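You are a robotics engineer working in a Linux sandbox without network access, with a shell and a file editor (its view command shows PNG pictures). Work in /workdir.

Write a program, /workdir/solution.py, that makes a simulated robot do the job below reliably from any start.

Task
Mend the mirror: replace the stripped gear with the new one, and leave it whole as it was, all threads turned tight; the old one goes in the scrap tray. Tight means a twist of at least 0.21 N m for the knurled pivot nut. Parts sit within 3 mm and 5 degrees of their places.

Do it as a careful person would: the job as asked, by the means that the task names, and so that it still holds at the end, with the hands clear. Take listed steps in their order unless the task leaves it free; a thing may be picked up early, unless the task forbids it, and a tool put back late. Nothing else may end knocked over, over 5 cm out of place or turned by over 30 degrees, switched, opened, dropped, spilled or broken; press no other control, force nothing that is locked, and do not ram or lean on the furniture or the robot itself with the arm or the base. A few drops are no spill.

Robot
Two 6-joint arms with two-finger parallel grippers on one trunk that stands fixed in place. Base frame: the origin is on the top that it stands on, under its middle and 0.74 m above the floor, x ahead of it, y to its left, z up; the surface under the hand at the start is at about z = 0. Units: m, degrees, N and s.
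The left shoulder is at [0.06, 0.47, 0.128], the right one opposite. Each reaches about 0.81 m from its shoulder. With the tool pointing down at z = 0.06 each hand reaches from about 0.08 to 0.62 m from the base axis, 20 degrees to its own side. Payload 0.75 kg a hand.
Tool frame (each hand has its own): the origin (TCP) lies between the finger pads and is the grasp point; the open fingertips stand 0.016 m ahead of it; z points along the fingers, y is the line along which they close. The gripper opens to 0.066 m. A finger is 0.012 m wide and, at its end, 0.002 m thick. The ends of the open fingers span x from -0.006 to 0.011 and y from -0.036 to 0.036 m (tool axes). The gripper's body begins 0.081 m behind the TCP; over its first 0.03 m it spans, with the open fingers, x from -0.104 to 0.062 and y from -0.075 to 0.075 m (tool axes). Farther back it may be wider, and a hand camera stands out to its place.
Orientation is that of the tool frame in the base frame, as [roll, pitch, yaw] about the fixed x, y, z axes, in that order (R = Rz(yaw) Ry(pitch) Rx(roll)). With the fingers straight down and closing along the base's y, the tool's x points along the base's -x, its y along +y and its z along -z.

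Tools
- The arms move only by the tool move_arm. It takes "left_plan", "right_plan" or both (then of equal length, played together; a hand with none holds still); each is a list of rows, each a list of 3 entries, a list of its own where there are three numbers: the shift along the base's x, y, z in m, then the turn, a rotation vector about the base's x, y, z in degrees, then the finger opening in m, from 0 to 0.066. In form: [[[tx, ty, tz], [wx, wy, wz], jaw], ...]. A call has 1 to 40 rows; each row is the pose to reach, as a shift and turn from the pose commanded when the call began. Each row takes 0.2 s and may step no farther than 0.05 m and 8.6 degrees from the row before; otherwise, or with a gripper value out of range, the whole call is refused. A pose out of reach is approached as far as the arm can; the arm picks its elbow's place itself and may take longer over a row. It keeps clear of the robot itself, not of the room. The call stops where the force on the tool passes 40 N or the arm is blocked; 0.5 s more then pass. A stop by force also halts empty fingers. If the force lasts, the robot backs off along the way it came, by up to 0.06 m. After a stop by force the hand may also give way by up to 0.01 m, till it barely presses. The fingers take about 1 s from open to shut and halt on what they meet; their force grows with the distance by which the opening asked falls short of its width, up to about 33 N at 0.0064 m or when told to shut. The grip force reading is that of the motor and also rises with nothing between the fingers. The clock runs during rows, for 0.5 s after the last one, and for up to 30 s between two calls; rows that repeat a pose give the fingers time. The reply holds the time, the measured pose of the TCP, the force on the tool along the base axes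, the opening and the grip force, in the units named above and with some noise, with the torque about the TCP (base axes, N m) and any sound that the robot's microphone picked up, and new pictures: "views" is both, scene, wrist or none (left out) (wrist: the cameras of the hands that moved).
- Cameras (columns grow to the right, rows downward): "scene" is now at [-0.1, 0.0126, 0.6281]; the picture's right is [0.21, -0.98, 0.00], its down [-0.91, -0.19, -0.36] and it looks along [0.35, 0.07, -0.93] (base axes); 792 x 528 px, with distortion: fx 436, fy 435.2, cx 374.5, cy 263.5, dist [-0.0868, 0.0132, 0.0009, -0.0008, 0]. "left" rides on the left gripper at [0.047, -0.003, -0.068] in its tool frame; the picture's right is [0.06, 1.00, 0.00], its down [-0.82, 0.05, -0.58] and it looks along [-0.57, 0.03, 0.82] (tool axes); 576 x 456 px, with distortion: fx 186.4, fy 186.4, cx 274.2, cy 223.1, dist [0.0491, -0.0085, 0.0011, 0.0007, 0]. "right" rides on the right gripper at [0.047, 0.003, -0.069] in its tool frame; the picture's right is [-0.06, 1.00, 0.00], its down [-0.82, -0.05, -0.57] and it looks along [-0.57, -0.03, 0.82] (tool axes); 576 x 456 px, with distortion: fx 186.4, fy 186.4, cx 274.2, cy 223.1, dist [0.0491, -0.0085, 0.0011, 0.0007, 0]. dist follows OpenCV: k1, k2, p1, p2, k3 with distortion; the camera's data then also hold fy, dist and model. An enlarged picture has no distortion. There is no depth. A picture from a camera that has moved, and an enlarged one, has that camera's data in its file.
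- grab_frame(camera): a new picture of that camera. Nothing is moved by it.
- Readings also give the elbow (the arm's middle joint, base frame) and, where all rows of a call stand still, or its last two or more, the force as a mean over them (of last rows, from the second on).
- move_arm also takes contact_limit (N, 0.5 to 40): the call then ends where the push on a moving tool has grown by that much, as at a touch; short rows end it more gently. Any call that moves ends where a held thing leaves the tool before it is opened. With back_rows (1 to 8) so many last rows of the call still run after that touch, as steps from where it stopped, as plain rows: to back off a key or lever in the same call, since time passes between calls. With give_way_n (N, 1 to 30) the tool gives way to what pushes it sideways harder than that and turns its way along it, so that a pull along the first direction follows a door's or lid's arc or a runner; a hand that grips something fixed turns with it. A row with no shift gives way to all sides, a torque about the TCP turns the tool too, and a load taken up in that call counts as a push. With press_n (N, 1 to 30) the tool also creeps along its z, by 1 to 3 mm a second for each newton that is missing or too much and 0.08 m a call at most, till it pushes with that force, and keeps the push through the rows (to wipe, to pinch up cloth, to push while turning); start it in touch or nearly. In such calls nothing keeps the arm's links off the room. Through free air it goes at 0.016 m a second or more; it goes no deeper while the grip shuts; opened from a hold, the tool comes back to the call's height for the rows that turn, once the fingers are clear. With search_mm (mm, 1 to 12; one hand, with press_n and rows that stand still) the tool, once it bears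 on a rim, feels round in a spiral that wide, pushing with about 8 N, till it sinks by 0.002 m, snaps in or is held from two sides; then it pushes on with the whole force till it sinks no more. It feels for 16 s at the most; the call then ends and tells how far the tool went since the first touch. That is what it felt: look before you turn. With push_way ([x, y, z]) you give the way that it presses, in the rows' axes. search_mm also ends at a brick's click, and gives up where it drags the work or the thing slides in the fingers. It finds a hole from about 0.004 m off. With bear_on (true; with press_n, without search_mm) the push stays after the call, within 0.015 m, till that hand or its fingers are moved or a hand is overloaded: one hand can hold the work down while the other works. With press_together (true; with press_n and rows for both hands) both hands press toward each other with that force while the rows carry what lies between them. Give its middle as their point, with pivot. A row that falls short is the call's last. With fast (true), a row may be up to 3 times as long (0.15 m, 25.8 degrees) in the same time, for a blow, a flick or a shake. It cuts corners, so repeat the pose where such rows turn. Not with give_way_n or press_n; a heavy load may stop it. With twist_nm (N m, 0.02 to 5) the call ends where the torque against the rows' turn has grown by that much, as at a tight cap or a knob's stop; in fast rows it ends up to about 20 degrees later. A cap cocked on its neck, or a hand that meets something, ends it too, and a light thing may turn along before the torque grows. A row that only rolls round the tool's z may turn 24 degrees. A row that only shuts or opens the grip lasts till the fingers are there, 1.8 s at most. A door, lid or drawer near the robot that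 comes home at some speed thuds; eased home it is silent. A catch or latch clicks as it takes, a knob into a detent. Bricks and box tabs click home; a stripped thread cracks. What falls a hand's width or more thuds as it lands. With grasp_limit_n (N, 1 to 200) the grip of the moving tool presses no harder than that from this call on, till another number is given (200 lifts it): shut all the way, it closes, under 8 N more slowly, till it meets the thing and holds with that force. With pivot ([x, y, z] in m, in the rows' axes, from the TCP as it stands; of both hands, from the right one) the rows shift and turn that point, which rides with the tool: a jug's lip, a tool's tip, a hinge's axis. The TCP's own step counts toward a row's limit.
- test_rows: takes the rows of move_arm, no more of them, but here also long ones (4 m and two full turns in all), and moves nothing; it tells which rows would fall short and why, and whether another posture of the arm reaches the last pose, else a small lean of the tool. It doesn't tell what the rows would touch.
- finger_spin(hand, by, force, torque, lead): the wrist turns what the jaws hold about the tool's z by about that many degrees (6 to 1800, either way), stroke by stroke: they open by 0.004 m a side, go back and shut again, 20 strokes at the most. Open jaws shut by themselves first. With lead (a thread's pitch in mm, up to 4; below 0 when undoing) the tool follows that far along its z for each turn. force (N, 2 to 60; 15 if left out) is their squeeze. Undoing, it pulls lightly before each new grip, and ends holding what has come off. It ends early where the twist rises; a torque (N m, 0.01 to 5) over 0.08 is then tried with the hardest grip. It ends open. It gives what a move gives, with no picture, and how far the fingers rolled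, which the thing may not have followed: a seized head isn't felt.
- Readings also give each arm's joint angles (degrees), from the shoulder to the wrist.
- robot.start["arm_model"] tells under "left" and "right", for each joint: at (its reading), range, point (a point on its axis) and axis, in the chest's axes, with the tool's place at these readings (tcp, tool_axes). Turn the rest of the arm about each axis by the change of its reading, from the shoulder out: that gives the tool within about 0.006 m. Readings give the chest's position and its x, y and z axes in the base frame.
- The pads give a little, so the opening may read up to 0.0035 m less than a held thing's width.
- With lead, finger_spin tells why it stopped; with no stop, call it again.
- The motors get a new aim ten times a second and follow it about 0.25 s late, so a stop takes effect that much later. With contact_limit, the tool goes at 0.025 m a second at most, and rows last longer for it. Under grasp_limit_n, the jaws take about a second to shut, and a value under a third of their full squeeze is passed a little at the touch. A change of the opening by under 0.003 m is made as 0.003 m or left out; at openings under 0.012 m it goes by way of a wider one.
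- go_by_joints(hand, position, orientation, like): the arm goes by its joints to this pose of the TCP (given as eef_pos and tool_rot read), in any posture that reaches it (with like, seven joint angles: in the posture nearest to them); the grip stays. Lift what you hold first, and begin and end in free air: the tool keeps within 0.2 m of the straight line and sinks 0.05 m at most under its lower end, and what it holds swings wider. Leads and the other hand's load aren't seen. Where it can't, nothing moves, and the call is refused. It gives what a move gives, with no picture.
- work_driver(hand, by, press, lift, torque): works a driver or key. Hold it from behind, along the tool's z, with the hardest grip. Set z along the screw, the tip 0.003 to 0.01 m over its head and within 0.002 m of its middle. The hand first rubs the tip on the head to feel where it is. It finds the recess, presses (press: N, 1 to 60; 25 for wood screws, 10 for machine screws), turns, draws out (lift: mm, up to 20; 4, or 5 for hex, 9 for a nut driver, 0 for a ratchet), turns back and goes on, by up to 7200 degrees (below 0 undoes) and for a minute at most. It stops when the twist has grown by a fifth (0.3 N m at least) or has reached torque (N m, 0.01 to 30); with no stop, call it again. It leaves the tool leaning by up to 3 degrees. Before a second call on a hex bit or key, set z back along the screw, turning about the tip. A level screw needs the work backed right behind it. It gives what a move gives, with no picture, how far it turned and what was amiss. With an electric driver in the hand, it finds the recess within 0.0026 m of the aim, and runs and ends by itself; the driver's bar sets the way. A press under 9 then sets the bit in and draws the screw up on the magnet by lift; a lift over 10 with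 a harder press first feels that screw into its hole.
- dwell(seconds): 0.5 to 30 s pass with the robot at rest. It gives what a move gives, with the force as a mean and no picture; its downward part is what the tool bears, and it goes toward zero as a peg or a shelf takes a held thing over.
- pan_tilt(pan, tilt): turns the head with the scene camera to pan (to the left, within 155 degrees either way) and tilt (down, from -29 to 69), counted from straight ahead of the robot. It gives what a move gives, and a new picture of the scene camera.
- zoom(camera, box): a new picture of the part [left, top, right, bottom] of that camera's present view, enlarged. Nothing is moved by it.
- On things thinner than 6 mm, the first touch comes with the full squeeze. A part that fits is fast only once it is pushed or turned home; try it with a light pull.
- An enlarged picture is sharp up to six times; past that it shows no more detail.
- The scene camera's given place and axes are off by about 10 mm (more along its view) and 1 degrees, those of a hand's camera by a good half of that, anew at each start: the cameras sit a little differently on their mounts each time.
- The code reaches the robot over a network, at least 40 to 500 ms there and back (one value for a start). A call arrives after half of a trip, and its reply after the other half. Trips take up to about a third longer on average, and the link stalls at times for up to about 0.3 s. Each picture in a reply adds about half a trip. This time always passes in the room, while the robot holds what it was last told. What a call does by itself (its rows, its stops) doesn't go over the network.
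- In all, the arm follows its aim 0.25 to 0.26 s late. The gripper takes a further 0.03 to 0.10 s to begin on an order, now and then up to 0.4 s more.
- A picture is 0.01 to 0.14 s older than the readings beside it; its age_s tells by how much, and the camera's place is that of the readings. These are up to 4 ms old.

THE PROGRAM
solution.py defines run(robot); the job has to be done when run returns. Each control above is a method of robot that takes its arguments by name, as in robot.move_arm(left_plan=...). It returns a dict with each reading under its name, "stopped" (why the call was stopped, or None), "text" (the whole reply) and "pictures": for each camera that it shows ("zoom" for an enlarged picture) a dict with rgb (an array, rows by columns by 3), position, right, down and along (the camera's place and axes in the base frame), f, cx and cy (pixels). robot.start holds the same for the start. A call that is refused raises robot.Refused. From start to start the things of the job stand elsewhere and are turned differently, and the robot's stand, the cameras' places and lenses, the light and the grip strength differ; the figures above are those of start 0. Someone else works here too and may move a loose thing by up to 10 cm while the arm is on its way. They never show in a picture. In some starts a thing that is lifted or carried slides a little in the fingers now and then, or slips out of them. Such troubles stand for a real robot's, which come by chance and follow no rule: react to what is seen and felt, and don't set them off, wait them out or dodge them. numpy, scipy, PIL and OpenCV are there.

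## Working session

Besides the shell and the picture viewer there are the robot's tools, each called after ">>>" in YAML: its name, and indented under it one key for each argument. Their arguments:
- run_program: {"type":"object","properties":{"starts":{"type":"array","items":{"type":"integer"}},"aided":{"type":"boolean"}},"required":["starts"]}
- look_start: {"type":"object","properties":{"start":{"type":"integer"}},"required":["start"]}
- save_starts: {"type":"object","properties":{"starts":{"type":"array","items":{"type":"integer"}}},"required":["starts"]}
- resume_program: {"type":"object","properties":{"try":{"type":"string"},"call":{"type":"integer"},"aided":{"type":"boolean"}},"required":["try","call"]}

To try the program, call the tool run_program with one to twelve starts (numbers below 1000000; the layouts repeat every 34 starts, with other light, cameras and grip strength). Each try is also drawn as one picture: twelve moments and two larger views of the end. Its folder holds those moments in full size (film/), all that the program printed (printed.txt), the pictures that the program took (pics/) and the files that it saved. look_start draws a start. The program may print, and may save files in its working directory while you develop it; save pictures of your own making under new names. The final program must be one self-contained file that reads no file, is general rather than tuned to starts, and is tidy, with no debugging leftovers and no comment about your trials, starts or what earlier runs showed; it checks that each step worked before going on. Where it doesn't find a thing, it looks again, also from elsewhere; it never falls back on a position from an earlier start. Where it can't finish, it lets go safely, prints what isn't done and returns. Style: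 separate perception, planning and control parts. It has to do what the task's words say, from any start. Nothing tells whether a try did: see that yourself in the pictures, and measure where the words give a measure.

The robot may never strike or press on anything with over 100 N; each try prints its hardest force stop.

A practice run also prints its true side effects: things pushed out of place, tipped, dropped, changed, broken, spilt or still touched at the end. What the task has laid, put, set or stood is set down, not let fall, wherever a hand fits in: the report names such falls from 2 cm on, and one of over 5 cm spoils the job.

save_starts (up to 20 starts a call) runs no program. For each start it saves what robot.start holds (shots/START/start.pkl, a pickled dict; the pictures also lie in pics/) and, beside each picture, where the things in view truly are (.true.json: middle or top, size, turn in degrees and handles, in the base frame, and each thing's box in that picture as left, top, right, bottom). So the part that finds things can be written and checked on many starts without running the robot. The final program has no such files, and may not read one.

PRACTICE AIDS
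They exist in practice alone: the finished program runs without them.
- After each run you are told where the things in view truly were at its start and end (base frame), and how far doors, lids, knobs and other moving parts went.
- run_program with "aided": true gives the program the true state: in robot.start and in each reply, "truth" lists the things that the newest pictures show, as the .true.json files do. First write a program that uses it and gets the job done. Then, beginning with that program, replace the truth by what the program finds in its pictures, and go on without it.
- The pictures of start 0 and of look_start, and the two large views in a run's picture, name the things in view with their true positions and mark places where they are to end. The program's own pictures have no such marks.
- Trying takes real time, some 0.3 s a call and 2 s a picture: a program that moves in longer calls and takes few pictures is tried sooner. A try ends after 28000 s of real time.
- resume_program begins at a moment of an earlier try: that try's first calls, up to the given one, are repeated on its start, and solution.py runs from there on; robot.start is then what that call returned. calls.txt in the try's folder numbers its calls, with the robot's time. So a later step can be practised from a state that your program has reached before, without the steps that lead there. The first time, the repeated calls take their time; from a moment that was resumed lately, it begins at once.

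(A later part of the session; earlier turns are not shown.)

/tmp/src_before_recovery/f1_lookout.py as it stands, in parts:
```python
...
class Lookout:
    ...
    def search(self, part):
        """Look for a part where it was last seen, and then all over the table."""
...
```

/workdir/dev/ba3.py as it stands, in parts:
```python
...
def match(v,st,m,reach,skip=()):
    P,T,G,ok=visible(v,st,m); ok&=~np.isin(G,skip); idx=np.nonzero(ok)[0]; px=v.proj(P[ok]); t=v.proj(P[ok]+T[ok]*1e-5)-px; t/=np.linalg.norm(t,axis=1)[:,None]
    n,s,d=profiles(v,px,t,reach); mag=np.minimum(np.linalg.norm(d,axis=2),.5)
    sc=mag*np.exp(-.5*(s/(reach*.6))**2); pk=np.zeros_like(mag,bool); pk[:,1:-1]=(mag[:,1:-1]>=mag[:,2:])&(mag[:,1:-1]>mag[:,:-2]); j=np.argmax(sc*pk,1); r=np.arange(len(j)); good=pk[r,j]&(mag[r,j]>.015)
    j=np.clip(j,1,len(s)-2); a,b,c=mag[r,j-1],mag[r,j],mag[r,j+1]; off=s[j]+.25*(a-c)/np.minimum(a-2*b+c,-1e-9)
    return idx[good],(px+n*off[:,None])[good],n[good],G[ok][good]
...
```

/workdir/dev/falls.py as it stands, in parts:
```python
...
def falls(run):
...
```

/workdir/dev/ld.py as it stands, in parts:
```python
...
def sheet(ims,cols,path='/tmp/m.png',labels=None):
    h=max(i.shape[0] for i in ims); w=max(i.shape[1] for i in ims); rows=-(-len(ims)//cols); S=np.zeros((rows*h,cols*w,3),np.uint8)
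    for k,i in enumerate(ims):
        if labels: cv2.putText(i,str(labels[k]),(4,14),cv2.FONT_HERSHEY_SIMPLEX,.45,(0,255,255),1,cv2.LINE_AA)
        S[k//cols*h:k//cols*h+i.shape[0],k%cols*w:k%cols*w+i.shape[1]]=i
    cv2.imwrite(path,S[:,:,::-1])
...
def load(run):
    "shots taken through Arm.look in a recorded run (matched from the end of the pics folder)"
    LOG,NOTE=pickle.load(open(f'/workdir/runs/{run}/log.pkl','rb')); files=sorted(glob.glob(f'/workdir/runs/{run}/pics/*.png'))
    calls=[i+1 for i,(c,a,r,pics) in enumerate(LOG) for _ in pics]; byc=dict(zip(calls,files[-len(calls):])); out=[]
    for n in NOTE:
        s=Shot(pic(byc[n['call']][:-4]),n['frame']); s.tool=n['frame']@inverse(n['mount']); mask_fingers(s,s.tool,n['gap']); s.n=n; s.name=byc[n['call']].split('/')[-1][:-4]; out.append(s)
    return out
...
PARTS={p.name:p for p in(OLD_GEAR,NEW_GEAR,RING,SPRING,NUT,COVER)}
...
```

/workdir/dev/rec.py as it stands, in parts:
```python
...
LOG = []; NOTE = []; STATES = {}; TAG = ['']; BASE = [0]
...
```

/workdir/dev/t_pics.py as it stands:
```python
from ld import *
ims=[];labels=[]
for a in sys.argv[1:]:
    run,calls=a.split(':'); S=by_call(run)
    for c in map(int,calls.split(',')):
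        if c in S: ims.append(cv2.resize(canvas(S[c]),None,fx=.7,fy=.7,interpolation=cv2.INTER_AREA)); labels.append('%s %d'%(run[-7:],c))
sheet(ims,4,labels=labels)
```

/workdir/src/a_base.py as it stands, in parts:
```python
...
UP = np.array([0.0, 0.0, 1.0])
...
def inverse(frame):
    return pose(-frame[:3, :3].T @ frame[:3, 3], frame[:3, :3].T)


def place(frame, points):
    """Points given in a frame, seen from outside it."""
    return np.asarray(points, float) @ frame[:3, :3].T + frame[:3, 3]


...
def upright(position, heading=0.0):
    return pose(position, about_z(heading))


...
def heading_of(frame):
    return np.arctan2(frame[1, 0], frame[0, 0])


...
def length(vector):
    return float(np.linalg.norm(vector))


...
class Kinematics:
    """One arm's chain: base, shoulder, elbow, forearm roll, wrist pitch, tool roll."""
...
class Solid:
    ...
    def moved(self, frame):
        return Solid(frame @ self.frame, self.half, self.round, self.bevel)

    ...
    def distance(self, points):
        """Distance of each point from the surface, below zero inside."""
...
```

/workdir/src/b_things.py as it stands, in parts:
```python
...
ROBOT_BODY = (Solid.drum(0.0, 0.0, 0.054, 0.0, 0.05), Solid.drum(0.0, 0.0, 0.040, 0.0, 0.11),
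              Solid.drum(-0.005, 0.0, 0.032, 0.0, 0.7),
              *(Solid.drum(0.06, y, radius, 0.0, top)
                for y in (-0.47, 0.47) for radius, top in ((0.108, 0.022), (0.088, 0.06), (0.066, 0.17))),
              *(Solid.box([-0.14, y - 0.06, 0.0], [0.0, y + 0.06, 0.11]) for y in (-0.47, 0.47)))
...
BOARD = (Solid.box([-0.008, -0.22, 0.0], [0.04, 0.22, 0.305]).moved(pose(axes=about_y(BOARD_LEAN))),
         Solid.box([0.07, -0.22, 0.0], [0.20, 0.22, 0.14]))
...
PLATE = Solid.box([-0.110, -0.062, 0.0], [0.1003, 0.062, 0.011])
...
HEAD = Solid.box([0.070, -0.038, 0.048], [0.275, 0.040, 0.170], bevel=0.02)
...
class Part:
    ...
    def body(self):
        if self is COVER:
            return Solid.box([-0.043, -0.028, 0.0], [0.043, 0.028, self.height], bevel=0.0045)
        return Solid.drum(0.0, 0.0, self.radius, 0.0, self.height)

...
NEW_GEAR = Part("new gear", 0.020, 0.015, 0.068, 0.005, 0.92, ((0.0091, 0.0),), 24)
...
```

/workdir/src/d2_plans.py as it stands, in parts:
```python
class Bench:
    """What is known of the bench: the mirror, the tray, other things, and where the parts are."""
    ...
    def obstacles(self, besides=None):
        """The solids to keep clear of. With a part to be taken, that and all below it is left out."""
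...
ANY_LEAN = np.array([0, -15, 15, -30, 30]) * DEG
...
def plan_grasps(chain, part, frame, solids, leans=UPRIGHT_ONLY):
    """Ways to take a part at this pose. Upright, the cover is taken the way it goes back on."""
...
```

View /workdir/runs/028_start40/film.png

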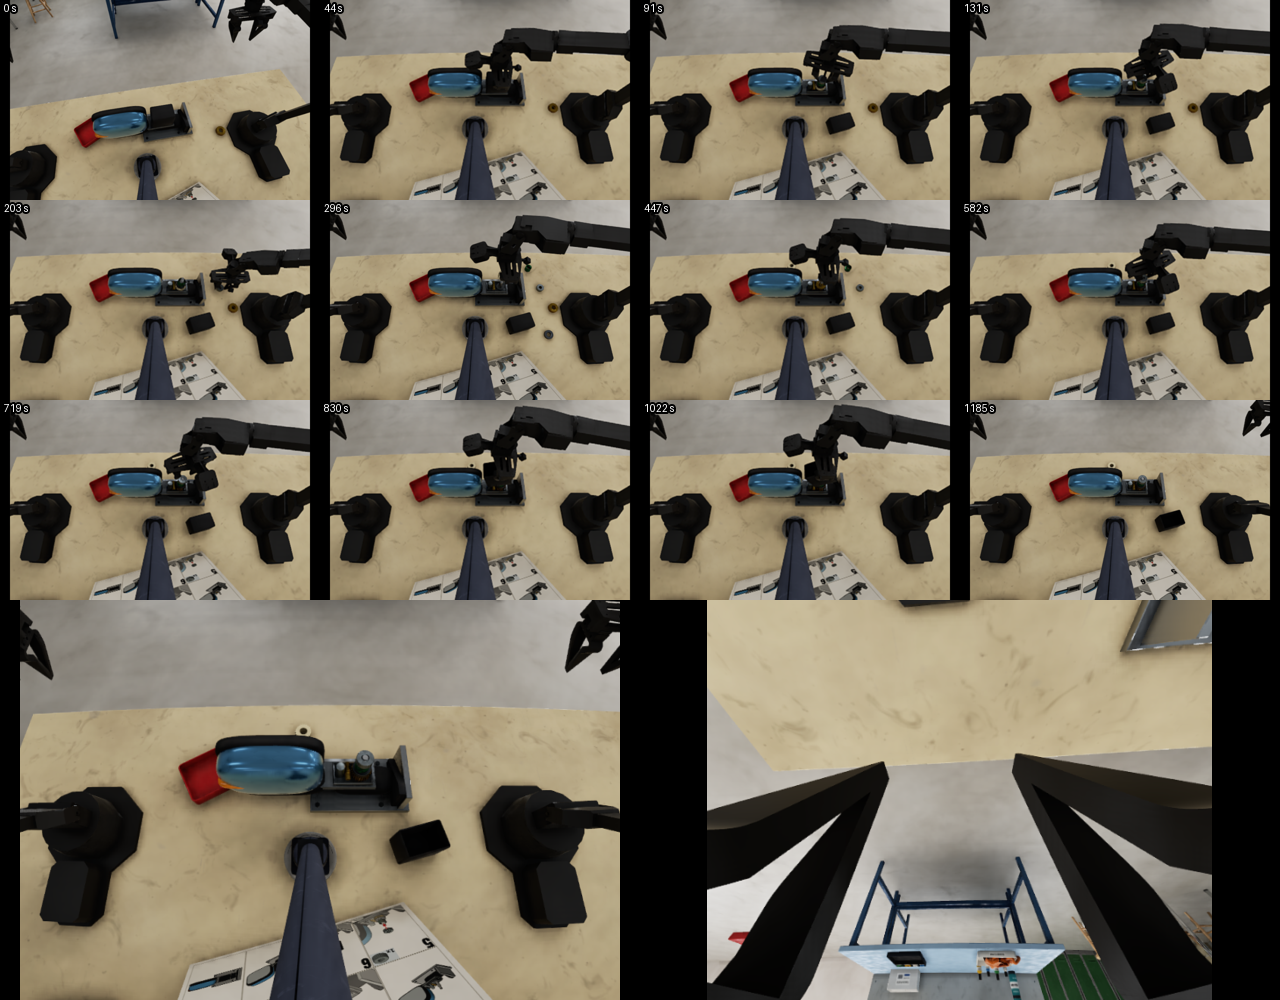

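```bash
cd /workdir && sed -n '/== put on the new gear/,$p' runs/028_start46/notes.txt | cut -c1-200 | head -40; for s in 44 39 40 41 49; do echo $s; grep -B3 -A7 "not where it was" runs/028_start$s/notes.txt | grep "find\|search\|TROUBLE" | cut -c1-170; done; echo 35;  sed -n '/== lay the/,$p' runs/028_start35/notes.txt | cut -c1-170
```

```text
== put on the new gear call 178 t 273.0
[182] find new gear 0.93/144 [ 0.  0. 16.] deg [ 2.4  2.  -0. ] mm
[184] find new gear 0.06/144 [0. 0. 9.] deg [8.1 8.  5.1] mm
[184] TROUBLE the new gear is not where it was
[189] search new gear 0.92/144 [ 0.   0.  -1.7] deg [-0.6 -1.2  0.8] mm [0.0418 0.2453 0.    ]
[191] find new gear 0.94/144 [0.  0.  0.2] deg [ 5.2 -1.4  0.2] mm
[191] TROUBLE the hand has no room at the new gear
[193] TROUBLE no hand can get at the new gear
[198] search new gear 0.85/144 [ 0.   0.  -0.3] deg [-0.3 -0.3  0.1] mm [0.0443 0.2448 0.    ]
[200] find new gear 0.97/144 [0.  0.  0.4] deg [ 2.4 -2.   0.5] mm
[200] TROUBLE the hand has no room at the new gear
[202] TROUBLE no hand can get at the new gear
[207] search new gear 0.87/144 [ 0.   0.  -0.4] deg [-0.3 -0.5 -0.2] mm [0.0442 0.2449 0.    ]
[209] find new gear 0.94/144 [0.  0.  0.3] deg [ 2.4 -1.9  0.4] mm
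[209] TROUBLE the hand has no room at the new gear
44
[235] find thrust ring 0.90/189 [0. 0. 0.] deg [ 0.6 -2.   4.8] mm
[237] find thrust ring 0.00/187 [0. 0. 0.] deg [0. 0. 0.] mm
[237] TROUBLE the thrust ring is not where it was
[242] search thrust ring 0.83/178 [0. 0. 0.] deg [0.1 1.3 9.8] mm [-0.0253 -0.3356  0.    ]
[249] find thrust ring 0.84/173 [0. 0. 0.] deg [-2.6  3.4  5.7] mm
[251] find thrust ring 0.68/168 [0. 0. 0.] deg [-0.5  1.  -1.6] mm
39
[418] find drive cover 1.00/192 [ 0.   0.  -0.1] deg [ 1.4 -1.6  1. ] mm
[420] find drive cover 0.00/0 [0. 0. 0.] deg [0. 0. 0.] mm
[420] TROUBLE the drive cover is not where it was
[425] search drive cover 1.00/192 [ 0.  0. -3.] deg [-0.9 10.  -0. ] mm [-0.0022 -0.1267  0.    ]
[427] find drive cover 0.91/142 [ 0.  0. -0.] deg [ 1.6  2.1 -0.3] mm
[429] find drive cover 0.88/192 [ 0.   0.  -0.1] deg [-0.9  0.3  0.5] mm
40
[309] find pivot spring 0.98/149 [0. 0. 0.] deg [-0.3 -1.4 -1.2] mm
[311] find pivot spring 0.00/149 [0. 0. 0.] deg [0. 0. 0.] mm
[311] TROUBLE the pivot spring is not where it was
[316] search pivot spring 0.97/155 [ 0.  0. -0.] deg [ 2.3  1.6 -6.3] mm [ 0.3483 -0.2363  0.    ]
[318] find pivot spring 0.97/149 [ 0.  0. -0.] deg [-1.3 -0.3 -0.7] mm
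[320] find pivot spring 0.85/150 [ 0.  0. -0.] deg [0.9 1.  0.9] mm
41
[488] find stripped gear 0.78/144 [ 0.   0.  -1.6] deg [ 6.3 -4.  -5.7] mm
[490] find stripped gear 0.07/123 [0.  0.  5.1] deg [-4.9  4.8  9.9] mm
[490] TROUBLE the stripped gear is not where it was
[495] search stripped gear 0.87/144 [0.  0.  0.8] deg [2.6 7.4 1.2] mm [0.2618 0.093  0.    ]
[497] find stripped gear 0.81/144 [ 0.   0.  13.4] deg [ 9.1 -8.3 -1.6] mm
[499] find stripped gear 0.76/144 [ 0.   0.  -0.8] deg [ 2.3 -5.7  0.2] mm
49
[186] find new gear 0.94/144 [0.  0.  1.2] deg [-3.4 -0.9 -0.8] mm
[188] find new gear 0.00/144 [0. 0. 0.] deg [0. 0. 0.] mm
[188] TROUBLE the new gear is not where it was
[193] search new gear 0.97/144 [0.  0.  7.9] deg [-0.3 -1.  -3.5] mm [0.2843 0.2365 0.    ]
[195] find new gear 0.96/144 [ 0.   0.  -0.3] deg [-1.9 -4.8 -2.3] mm
[197] find new gear 0.98/144 [ 0.   0.  -0.1] deg [ 0.  -0.6  0.8] mm
35
== lay the stripped gear in the scrap tray call 478 t 735.1
[481] find mirror right 0.84/196 [-0.6 -0.1  4.3] deg [-10.3 -18.1  -3.4] mm
[481] offsets [-0.3, 0.5, -0.7, 0.6, -0.6, 3.2]
[483] find stripped gear 0.72/144 [0.  0.  1.1] deg [ 0.9 -4.5 -0.9] mm
[485] find stripped gear 0.76/144 [0. 0. 0.] deg [-1.2 -1.3  0. ] mm
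[490] load stripped gear 0.82/126 [-0.1 -0.5  0.2] deg [-0.9 -0.   0. ] mm
[491] spot tray 0.9480
[494] spot tray 0.8573
[495] load stripped gear 0.70/127 [-0.1  0.2 -0.1] deg [ 0.  0. -0.] mm
[499] feel 32.6000 0.6000 4.0000
[500] feel 30.1000 0.5000 2.9000
[501] feel 27.6000 1.4000 12.8000
[501] rest stripped gear 0.0050
[506] spot tray 0.9130
[507] in tray 0.67/144 [ 0.   0.  -0.7] deg [-1.6  1.2  1.4] mm
== clear the hands call 507 t 799.9
```

View /workdir/runs/028_start46/film.png

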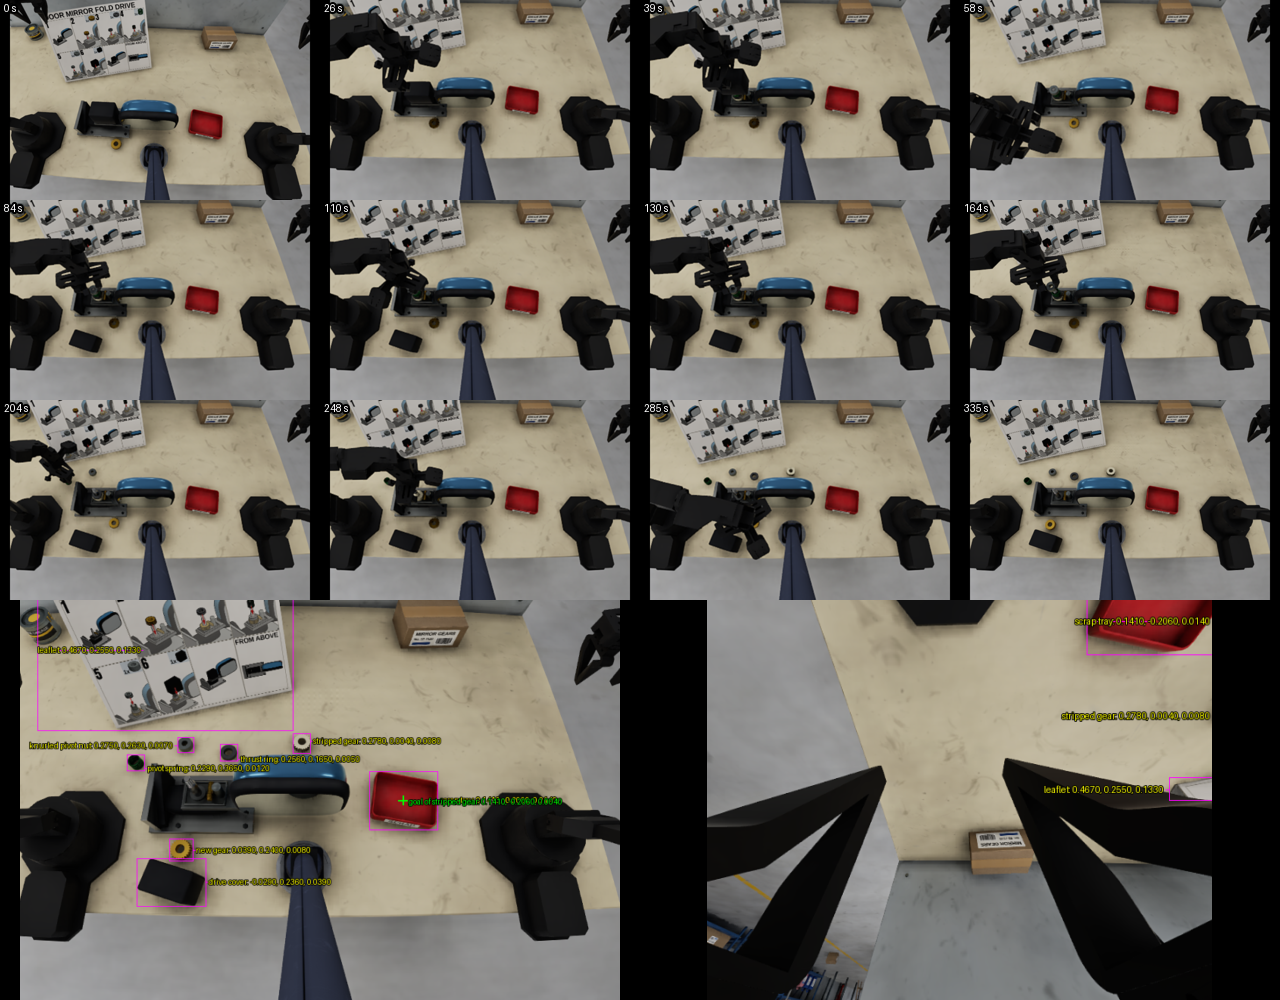

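```bash
cd /workdir && cat > dev/moves.py <<'E'
exec(open('/workdir/dev/ld.py').read())
import re
L=pickle.load(open('/workdir/dev/layouts.pkl','rb'))
for d in sorted(glob.glob('/workdir/runs/0[2-9][0-9]_start*')):
    try: T=open(d+'/notes.txt').read().split('\n'); LOG,NOTE=pickle.load(open(d+'/log.pkl','rb'))
    except Exception: continue
    if any('DROP' in l or 'TIPPED' in l for l in T) and '-a' not in sys.argv: continue
    for l in T:
        m=re.match(r'\[(\d+)\] TROUBLE the (?:fingers missed the )?([a-z ]+?)( is not where it was)?$',l)
        if m and m[2] in PARTS:
            c=int(m[1]); p=m[2]; a=[n for n in NOTE if n['call']<=c and p in n['lying']]; b=[n for n in NOTE if n['call']>c and p in n['lying']]
            if not a or not b: continue
            a,b=a[-1],b[min(1,len(b)-1)]; A,B=a['lying'][p][:3,3],b['lying'][p][:3,3]; M=b['mirror']; q=B*[1,1,0]
            gap=lambda S:min(s.distance(q+s.frame[2,3]*UP) for s in S)-PARTS[p].radius
            oth=[PARTS[k].body.moved(f) for k,f in b['lying'].items() if k!=p]
            print(d[-12:],p[:12].ljust(12),A[:2].round(3),B[:2].round(3),'moved %.0f'%(1e3*length((B-A)[:2])),'plate %.0f head %.0f robot %.0f parts %.0f'%tuple(1e3*g for g in(gap([PLATE.moved(M)]),gap([HEAD.moved(M)]),gap(ROBOT_BODY),gap(oth) if oth else 1)))
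E
python3 dev/moves.py -a
```

```text
/023_start14 new gear     [0.269 0.046] [0.269 0.046] moved 0 plate 45 head 46 robot 199 parts 69
/023_start14 new gear     [0.269 0.046] [0.269 0.046] moved 0 plate 45 head 46 robot 198 parts 69
/023_start14 new gear     [0.269 0.046] [0.268 0.046] moved 0 plate 45 head 46 robot 198 parts 69
/023_start14 new gear     [0.268 0.046] [0.268 0.046] moved 0 plate 45 head 46 robot 198 parts 70
s/023_start8 stripped gea [ 0.275 -0.047] [0.265 0.034] moved 81 plate 38 head 63 robot 193 parts 1000
s/025_start4 stripped gea [0.277 0.004] [0.318 0.095] moved 100 plate 102 head 143 robot 258 parts 1000
s/025_start9 thrust ring  [0.26 0.44] [0.247 0.515] moved 76 plate 290 head 475 robot 66 parts 182
/027_start10 drive cover  [ 0.088 -0.231] [ 0.099 -0.224] moved 13 plate 34 head 215 robot 113 parts 228
/027_start10 drive cover  [ 0.089 -0.229] [ 0.088 -0.226] moved 4 plate 36 head 217 robot 110 parts 236
/027_start14 pivot spring [ 0.25  -0.289] [ 0.266 -0.351] moved 64 plate 129 head 314 robot 116 parts 98
/027_start17 stripped gea [0.302 0.004] [0.325 0.089] moved 88 plate 115 head 101 robot 263 parts 1000
/027_start19 pivot spring [ 0.329 -0.445] [ 0.33  -0.427] moved 18 plate 97 head 263 robot 151 parts 140
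/027_start19 pivot spring [ 0.324 -0.358] [ 0.301 -0.392] moved 40 plate 56 head 218 robot 132 parts 102
/028_start39 drive cover  [ 0.021 -0.181] [-0.002 -0.115] moved 70 plate 82 head 111 robot 33 parts 275
/028_start40 pivot spring [ 0.279 -0.262] [ 0.349 -0.235] moved 75 plate 108 head 235 robot 251 parts 151
/028_start41 stripped gea [0.286 0.036] [0.273 0.092] moved 57 plate 50 head 95 robot 215 parts 1000
/028_start44 thrust ring  [-0.02  -0.281] [-0.028 -0.331] moved 51 plate 176 head 357 robot 38 parts 120
/028_start46 new gear     [0.052 0.149] [0.044 0.244] moved 95 plate 13 head 117 robot 98 parts 13
/028_start49 new gear     [0.197 0.245] [0.282 0.231] moved 87 plate 126 head 301 robot 198 parts 31
```

```bash
cd /workdir && cat > dev/t_map.py <<'E'
exec(open('/workdir/dev/ld.py').read())
L=pickle.load(open('/workdir/dev/layouts.pkl','rb'))
ims=[]
for k in map(int,sys.argv[1:]):
    m,tray,gear,board=L[k]; b=Bench(); b.mirror,b.tray=m,tray; b.clutter=[] if board is None else [s.moved(board) for s in BOARD]; b.mounted=[]
    sol=b.obstacles(); w=1 if heading_of(m)<0 else -1; K,O=Kinematics(w),Kinematics(-w)
    xs,ys=np.arange(-.08,.46,.02),np.arange(-.2,.56,.02)*w; im=np.zeros((len(xs),len(ys),3),np.uint8)
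    for i,x in enumerate(xs):
        for j,y in enumerate(ys):
            f=upright([x,y,0])
            if min(s.distance(np.array([x,y,.008])) for s in sol)<.022: im[i,j]=40; continue
            r=plan_grasps(K,NEW_GEAR,f,sol)[0].room
            if r>.008: im[i,j]=(0,200,0); continue
            r=max(plan_grasps(c,NEW_GEAR,f,sol,ANY_LEAN)[0].room for c in(K,O))
            im[i,j]=(0,120,220) if r>.008 else (230,200,0) if r>.001 else (220,0,0)
    ims.append(cv2.resize(im[::-1,::-w],None,fx=14,fy=14,interpolation=cv2.INTER_NEAREST))
sheet(ims,2,labels=sys.argv[1:])
E
time python3 dev/t_map.py 12 18 10 6
```

```text
real	3m17.034s
user	3m1.935s
sys	0m15.224s
```

View /tmp/m.png

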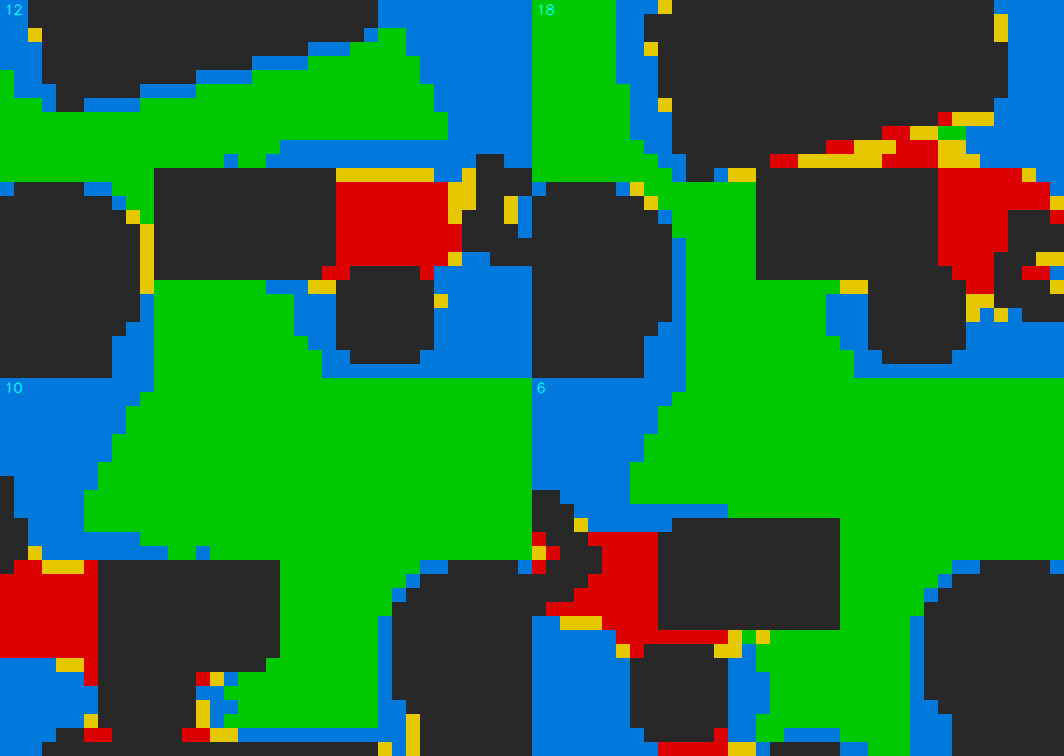

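```bash
cd /workdir && cat dev/falls.py dev/survey.py; python3 dev/falls.py 026 027 2>&1 | cut -c1-170 | head -120; grep -h -B1 -A1 "held thing left" runs/02[3578]_start*/notes.txt | grep -c STOP
```

```text
"""list the induced falls of runs with the truth after the fall and the pictures that follow"""
from ld import *
import re
def falls(run):
    LOG,NOTE=pickle.load(open(f'/workdir/runs/{run}/log.pkl','rb')); L=open(f'/workdir/runs/{run}/notes.txt').read().split('\n'); out=[]
    for i,l in enumerate(L):
        m=re.match(r'\[(\d+)\] DROP (.*) near',l)
        if not m: continue
        c=int(m[1]); name=m[2]; ns=[n for n in NOTE if n['call']>c][:2]
        if not ns: continue
        t=[t for k in range(c+2,min(len(LOG),ns[-1]['call']+14)) for t in LOG[k][2].get('truth') or [] if t['name'].endswith(name)]
        sc=[x for x in L[i:i+8] if 'on post' in x]
        out.append(dict(run=run,call=c,name=name,t=t[0] if t else None,mirror=ns[0]['mirror'],calls=[n['call'] for n in ns],score=sc[0].split(name)[-1] if sc else ''))
    return out
if __name__=='__main__':
    for run in sys.argv[1:]:
        for f in falls(run):
            t=f['t']; print(run[-2:],f['call'],f['name'][-6:],f['calls'],t and (1e3*place(inverse(f['mirror']),t['centre'])).round(0),t and round(t['tilt']),f['score'])

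def _survey(self):
    self.ATTEMPTS = 2
    steps = list(self.steps()); steps = steps[:7] + [steps[10]]
    for index, (name, step) in enumerate(steps):
        mark(self, name, index)
        try:
            if index == 6: self.porter.fetch(self.fitter.hand, NEW_GEAR); self.fitter.bring_over_post(); self.porter.park(self.fitter.hand)
            elif index == 7: self.porter.fetch(self.fitter.hand, COVER); self.fitter.bring_over_post(); self.fitter.hand.let_go(); DROPS['last'] = COVER; self.bench.last_seen[COVER] = self.bench.mirror; raise Trouble('let go')
            else: self.attempt(step)
        except Trouble as t:
            print('FAILED', name, t); DROPS['at'] = None; h = self.fitter.hand
            with suppress(Trouble):
                self.back_off()
                if index > 5: self.locate(NEW_GEAR if index == 6 else COVER)
            with suppress(Trouble):
                for p, hd in (([0, 0, .24], np.pi), ([-.04, 0, .24], 0.6 * np.pi)):
                    h.go_to_view(place(self.bench.mirror, p), heading_of(self.bench.mirror) + hd); h.look(); h.look(place(self.bench.mirror, grid([-.11, .07], [-.08, .08], [0, .13]))); note('EXTRA')
CHANCE = lambda tag: 0.0 if tag == 'take off the drive cover' else 1.0
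Repair.carry_out = _survey
Traceback (most recent call last):
  File "/workdir/dev/falls.py", line 17, in <module>
    for f in falls(run):
             ~~~~~^^^^^
  File "/workdir/dev/falls.py", line 5, in falls
    LOG,NOTE=pickle.load(open(f'/workdir/runs/{run}/log.pkl','rb')); L=open(f'/workdir/runs/{run}/notes.txt').read().split('\n'); out=[]
                         ~~~~^^^^^^^^^^^^^^^^^^^^^^^^^^^^^^^^^^^^^
FileNotFoundError: [Errno 2] No such file or directory: '/workdir/runs/026/log.pkl'
7
```

```bash
cd /workdir && cat > /tmp/f2.py <<'E'
import sys; sys.path.insert(0,'/workdir/dev')
from falls import *
import os
for d in sorted(glob.glob('/workdir/runs/02[67]_*')):
    run=os.path.basename(d); L=open(d+'/notes.txt').read()
    for f in falls(run):
        t=f['t']; at=re.search(r'\[%d\] DROP .* near (.*)'%f['call'],L)[1]
        p=t and place(inverse(f['mirror']),t['centre'])
        if t and length(p[:2])<.03 and p[2]>.06 and 'cover' not in f['name']: continue
        print(run[:3],run[-2:],f['name'][-6:],'hand',at,'->',t and (1e3*p).round(0),t and round(t['tilt']))
E
python3 /tmp/f2.py | cut -c1-120; cat > /tmp/f3.py <<'E'
import pickle,glob,numpy as np,re
for d in sorted(glob.glob('/workdir/runs/02[3578]_*')):
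    LOG,NOTE=pickle.load(open(d+'/log.pkl','rb')); T=open(d+'/notes.txt').read()
    for m in re.finditer(r'\[(\d+)\] TROUBLE the ([a-z ]+) slipped',T):
        c=int(m[1])
        if re.search(r'\[(%d|%d|%d)\] DROP'%(c,c-1,c-2),T): continue
        ctl,a,r,_=LOG[c-2]; h='left' if 'left_plan' in a else 'right'
        k=c-2
        while k>0 and 'grasp_limit_n' not in LOG[k][1]: k-=1
        tag=re.findall(r'== (.*?) call',T[:m.start()])[-1]
        print(d[-11:],tag[:24].ljust(24),'dt %.1f'%(r['clock']-LOG[k][2]['clock']),'calls',c-2-k,'z0 %.3f'%LOG[k][2][h+'_eef_pos'][2],'z %.3f'%r[h+'_eef_pos'][2],'moved %.3f'%np.linalg.norm(np.subtract(r[h+'_eef_pos'],LOG[k][2][h+'_eef_pos'])[:2]),str(r['stopped'])[:20],r.get('heard'))
E
python3 /tmp/f3.py
```

```text
026 34 t ring hand [-0.176  0.06   0.038] -> [-173.   54.    2.] 0
026 34 d gear hand [0.049 0.065 0.228] -> [ 45. 200.  20.] 90
026 35 ot nut hand [-0.027  0.003  0.174] -> [ -38. -133.   15.] 90
026 35 spring hand [-0.171 -0.002  0.022] -> [-170.    4.    9.] 0
026 35  cover hand [-0.048 -0.07   0.18 ] -> [ -79. -170.   36.] 0
026 36 w gear hand [-0.002 -0.001  0.154] -> [ 2292. -1247.  -702.] 90
026 36  cover hand [-0.199  0.018  0.022] -> [-201.   20.   36.] 0
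026 39 ot nut hand [-0.124  0.135  0.174] -> [-82. 172.   6.] 180
026 39 spring hand [-0.166 -0.086  0.137] -> [-857. -992. -740.] 180
026 39 w gear hand [-0.077  0.003  0.167] -> [-188.   36.    5.] 0
026 39  cover hand [ 0.017 -0.002  0.146] -> None None
026 40 w gear hand [-0.227  0.078  0.024] -> [-208.   67.    5.] 0
026 40  cover hand [-0.048  0.077  0.18 ] -> [-91. 196.  26.] 90
026 44 ot nut hand [-0.143 -0.14   0.17 ] -> None None
026 44 spring hand [-0.     0.001  0.122] -> None None
026 44 t ring hand [-0.218 -0.15   0.174] -> [ -64. -108.    3.] 180
026 44 d gear hand [ 0.049 -0.134  0.022] -> [  49. -122.    7.] 0
026 44 w gear hand [-0.132  0.048  0.224] -> [-148.   92.    5.] 0
026 44  cover hand [-0.214 -0.052  0.122] -> [-214.  -43.   36.] 0
026 45 ot nut hand [-0.045 -0.042  0.173] -> [-399. -551. -736.] 0
026 45 t ring hand [-0.182 -0.     0.038] -> [-173.   -4.    2.] 0
026 45 w gear hand [ 0.001 -0.002  0.17 ] -> [  8. -93.   7.] 180
026 45  cover hand [ 0.015 -0.001  0.16 ] -> [ -6. 261.  26.] 90
026 46 spring hand [-0.04   0.121  0.04 ] -> [-98. 117.  11.] 0
026 46 t ring hand [-0.101  0.071  0.172] -> [-48. 150.   3.] 180
026 46 d gear hand [0.139 0.095 0.228] -> [135. 150.   8.] 180
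026 46 w gear hand [ 0.001 -0.029  0.301] -> [-2040. -2510.  -741.] 90
026 50 ot nut hand [-0.046 -0.035  0.17 ] -> [ -36. -177.    6.] 0
026 50 d gear hand [ 0.031 -0.127  0.172] -> [ 18. -98.   7.] 0
026 50 w gear hand [-0.25  -0.042  0.022] -> [-251.  -41.    4.] 0
026 51 w gear hand [-0.002 -0.     0.147] -> [ -2. 143.   7.] 0
026 53 ot nut hand [ 0.006 -0.077  0.17 ] -> [ 51. -46.  19.] 180
026 53 spring hand [ 0.001 -0.117  0.162] -> [-874. 1980. -742.] 90
026 53 w gear hand [-0.095 -0.091  0.262] -> [-79. -84.   6.] 0
027 10 t ring hand [-0.229  0.146  0.023] -> [-228.  156.    1.] 0
027 10  cover hand [-0.171 -0.037  0.181] -> [-165.   42.   25.] 90
027 11 w gear hand [ 0.    -0.114  0.121] -> [  13. -115.    7.] 0
027 11 ot nut hand [-0.152 -0.011  0.168] -> [-176.  -24.   13.] 90
027 11 d gear hand [ 0.163 -0.105  0.119] -> [ 151. -122.    9.] 0
027 12  cover hand [0.016 0.    0.124] -> [ 15.  -2. 102.] 0
027 12 w gear hand [ 0.05  -0.088  0.022] -> [ 52. -92.   7.] 0
027 12  cover hand [-0.062 -0.16   0.126] -> [ -59. -166.   37.] 0
027 14  cover hand [0.015 0.    0.144] -> [ 20.  -1. 102.] 0
027 14 d gear hand [ 0.082 -0.122  0.117] -> [  68. -140.    8.] 0
027 16 w gear hand [-0.249 -0.046  0.024] -> [-251.  -41.    4.] 0
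027 17 t ring hand [-0.113 -0.135  0.023] -> [-108. -137.    3.] 0
027 18  cover hand [ 0.015 -0.     0.144] -> [ 17.  -2. 102.] 0
027 19 spring hand [-0.177 -0.135  0.1  ] -> [-171. -134.   10.] 90
027 19 ot nut hand [-0.004 -0.124  0.024] -> [  -0. -113.    5.] 0
027 37 t ring hand [-0.193 -0.157  0.021] -> [-189. -162.    2.] 0
027 52 d gear hand [-0.339  0.119  0.059] -> [-332.  135.    8.] 0
027 t9 ot nut hand [-0.156 -0.088  0.169] -> [-165.  -53.    4.] 0
/023_start8 put on the new gear      dt 2.4 calls 1 z0 0.023 z 0.049 moved 0.001 stopped in row 7 (le None
/023_start8 put on the pivot nut     dt 5.7 calls 4 z0 0.139 z 0.140 moved 0.014 None None
/023_start8 put on the pivot nut     dt 5.5 calls 4 z0 0.141 z 0.141 moved 0.017 None None
025_start11 take off the drive cover dt 3.3 calls 1 z0 0.126 z 0.209 moved 0.001 stopped in row 13 (r pop
/025_start2 put on the pivot nut     dt 5.2 calls 3 z0 0.020 z 0.235 moved 0.001 stopped in row 7 (le thud
027_start14 put on the pivot nut     dt 2.5 calls 1 z0 0.018 z 0.043 moved 0.000 stopped in row 7 (ri None
027_start37 put on the new gear      dt 2.3 calls 1 z0 0.021 z 0.046 moved 0.000 stopped in row 7 (le None
028_start40 put on the drive cover   dt 5.4 calls 3 z0 0.068 z 0.250 moved 0.027 stopped in row 7 (ri thud
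028_start41 take off the thrust ring dt 1.9 calls 1 z0 0.102 z 0.139 moved 0.001 stopped in row 6 (le None
```

```bash
cd /workdir && grep -n "cover" runs/027_start10/notes.txt | tail -32 | cut -c1-150; grep -n "DROP drive\|EXTRA\|search drive" runs/026_start40/notes.txt runs/026_start45/notes.txt | tail -22 | cut -c1-150
```

```text
267:[516] search drive cover 0.00/0 [0. 0. 0.] deg [0. 0. 0.] mm [0.2429 0.2484 0.    ]
268:[519] search drive cover 0.00/0 [0. 0. 0.] deg [0. 0. 0.] mm [ 0.1008 -0.1872  0.    ]
269:[520] search drive cover 0.00/0 [0. 0. 0.] deg [0. 0. 0.] mm [0.2468 0.2319 0.    ]
270:[521] search drive cover 0.00/0 [0. 0. 0.] deg [0. 0. 0.] mm [-0.0569 -0.1174  0.    ]
271:[524] search drive cover 0.64/192 [ -0.   -0.  -90.6] deg [11.1  5.5  5.8] mm [ 0.0867 -0.2283  0.    ]
272:[527] search drive cover 0.64/192 [ 0.   0.  90.5] deg [-6.1  4.9  1.1] mm [ 0.0886 -0.2228  0.    ]
273:[528] search drive cover 0.05/86 [ 0.   0.  77.4] deg [22.1 -8.7 -0.1] mm [0.322  0.3738 0.    ]
274:[529] search drive cover 0.00/0 [0. 0. 0.] deg [0. 0. 0.] mm [-0.008   0.1438  0.    ]
275:[530] search drive cover 0.00/0 [0. 0. 0.] deg [0. 0. 0.] mm [-0.0847 -0.1178  0.    ]
276:[533] search drive cover 0.65/192 [ 0.   0.  89.7] deg [  1.9  -3.5 -14.3] mm [ 0.0949 -0.2211  0.    ]
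277:[534] search drive cover 0.00/0 [0. 0. 0.] deg [0. 0. 0.] mm [0.2275 0.211  0.    ]
278:[535] search drive cover 0.11/121 [  0.   0. -15.] deg [-14.6  -5.5  -8. ] mm [ 0.3383 -0.0006  0.    ]
281:[541] search drive cover 0.47/97 [  0.   0. -78.] deg [-18.  11. -13.] mm [ 0.1218 -0.2485  0.    ]
282:[544] search drive cover 0.59/192 [  0.    0.  -55.6] deg [11.7 17.3  7.6] mm [0.2488 0.2773 0.    ]
283:[547] search drive cover 0.00/0 [0. 0. 0.] deg [0. 0. 0.] mm [0.2238 0.2685 0.    ]
284:[548] search drive cover 0.00/0 [0. 0. 0.] deg [0. 0. 0.] mm [ 0.1641 -0.2359  0.    ]
285:[549] search drive cover 0.00/0 [0. 0. 0.] deg [0. 0. 0.] mm [-0.0661  0.0355  0.    ]
286:[550] search drive cover 0.00/0 [0. 0. 0.] deg [0. 0. 0.] mm [ 0.0221 -0.1386  0.    ]
287:[553] search drive cover 0.10/192 [0. 0. 1.] deg [-0.7  1.9 -1.3] mm [0.2486 0.2561 0.    ]
288:[554] search drive cover 0.60/121 [ 0.   0.  -0.1] deg [-20.   -8.5 -15. ] mm [ 0.1123 -0.2484  0.    ]
289:[557] loose cover 0.00/0 [0. 0. 0.] deg [0. 0. 0.] mm
290:[557] TROUBLE the drive cover is not to be found
291:[562] search drive cover 0.80/192 [0.  0.  0.3] deg [ -3.   -1.7 -53.6] mm [ 0.0897 -0.229   0.    ]
292:[564] find drive cover 0.71/192 [ 0.   0.  89.9] deg [ 12.4   6.6 -19.9] mm
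293:[564] TROUBLE the hand has no room at the drive cover
294:[568] find drive cover 0.71/192 [ 0.   0.  89.9] deg [ -9.8  -5.5 -17.6] mm
295:[570] find drive cover 0.54/192 [0.  0.  1.6] deg [-11.1  -1.9   5.3] mm
296:[570] TROUBLE the drive cover is not where it was
297:[575] search drive cover 0.74/192 [ 0.   0.  92.2] deg [  4.8   0.6 -20.7] mm [ 0.0933 -0.22    0.    ]
298:[577] find drive cover 0.74/192 [ 0.   0.  90.1] deg [ -9.8  -6.7 -40.4] mm
299:[579] find drive cover 0.58/173 [0.  0.  2.1] deg [-8.7 -1.8  7.2] mm
302:[584] TROUBLE the fingers missed the drive cover
runs/026_start40/notes.txt:117:[261] EXTRA
runs/026_start40/notes.txt:118:[264] EXTRA
runs/026_start40/notes.txt:124:[275] DROP drive cover near [-0.048  0.077  0.18 ]
runs/026_start40/notes.txt:125:[281] search drive cover 0.52/192 [-0.1 -2.9 88.6] deg [ 5.6  9.6 -2.9] mm [-0.0229 -0.2214  0.    ]
runs/026_start40/notes.txt:127:[283] search drive cover 0.33/124 [ -0.1   0.  -11.7] deg [-11.8   7.6  -2.4] mm [-0.0898 -0.0074  0.    ]
runs/026_start40/notes.txt:128:[284] search drive cover 0.46/192 [-1.5  0.1 88.8] deg [ 10.1  -3.3 -18.9] mm [-0.0289 -0.2104  0.    ]
runs/026_start40/notes.txt:129:[285] search drive cover 0.41/192 [-1.2 -0.2 28.6] deg [-10.8  -5.4   2.7] mm [0.1654 0.2177 0.    ]
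runs/026_start40/notes.txt:130:[288] search drive cover 0.25/120 [0.1 0.2 1.4] deg [ 0.   3.2 -0.7] mm [-0.0955 -0.0659  0.    ]
runs/026_start40/notes.txt:131:[289] search drive cover 0.36/192 [ 0.1  0.6 29. ] deg [-13.2 -13.1  -9. ] mm [0.215 0.183 0.   ]
runs/026_start40/notes.txt:132:[290] search drive cover 0.61/71 [  0.5   0.6 -16.8] deg [-22.4  13.   11.4] mm [-0.158  0.073  0.   ]
runs/026_start40/notes.txt:134:[293] EXTRA
runs/026_start40/notes.txt:135:[296] EXTRA
runs/026_start45/notes.txt:65:[145] EXTRA
runs/026_start45/notes.txt:66:[148] EXTRA
runs/026_start45/notes.txt:77:[187] EXTRA
runs/026_start45/notes.txt:78:[190] EXTRA
runs/026_start45/notes.txt:119:[265] EXTRA
runs/026_start45/notes.txt:120:[268] EXTRA
runs/026_start45/notes.txt:126:[278] DROP drive cover near [ 0.015 -0.001  0.16 ]
runs/026_start45/notes.txt:129:[286] search drive cover 0.65/189 [ -2.4   0.4 -84.7] deg [ 12.4 -14.   -3.4] mm [-0.047 -0.17   0.   ]
runs/026_start45/notes.txt:131:[289] EXTRA
runs/026_start45/notes.txt:132:[292] EXTRA
```

```bash
cd /workdir/dev && python3 t_pics.py 027_start10:524,527,533,541,554,562,564,570 028_start40:486,489,491,497,517,519,524,470 2>&1 | tail -3
```

```text
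(no output)
```

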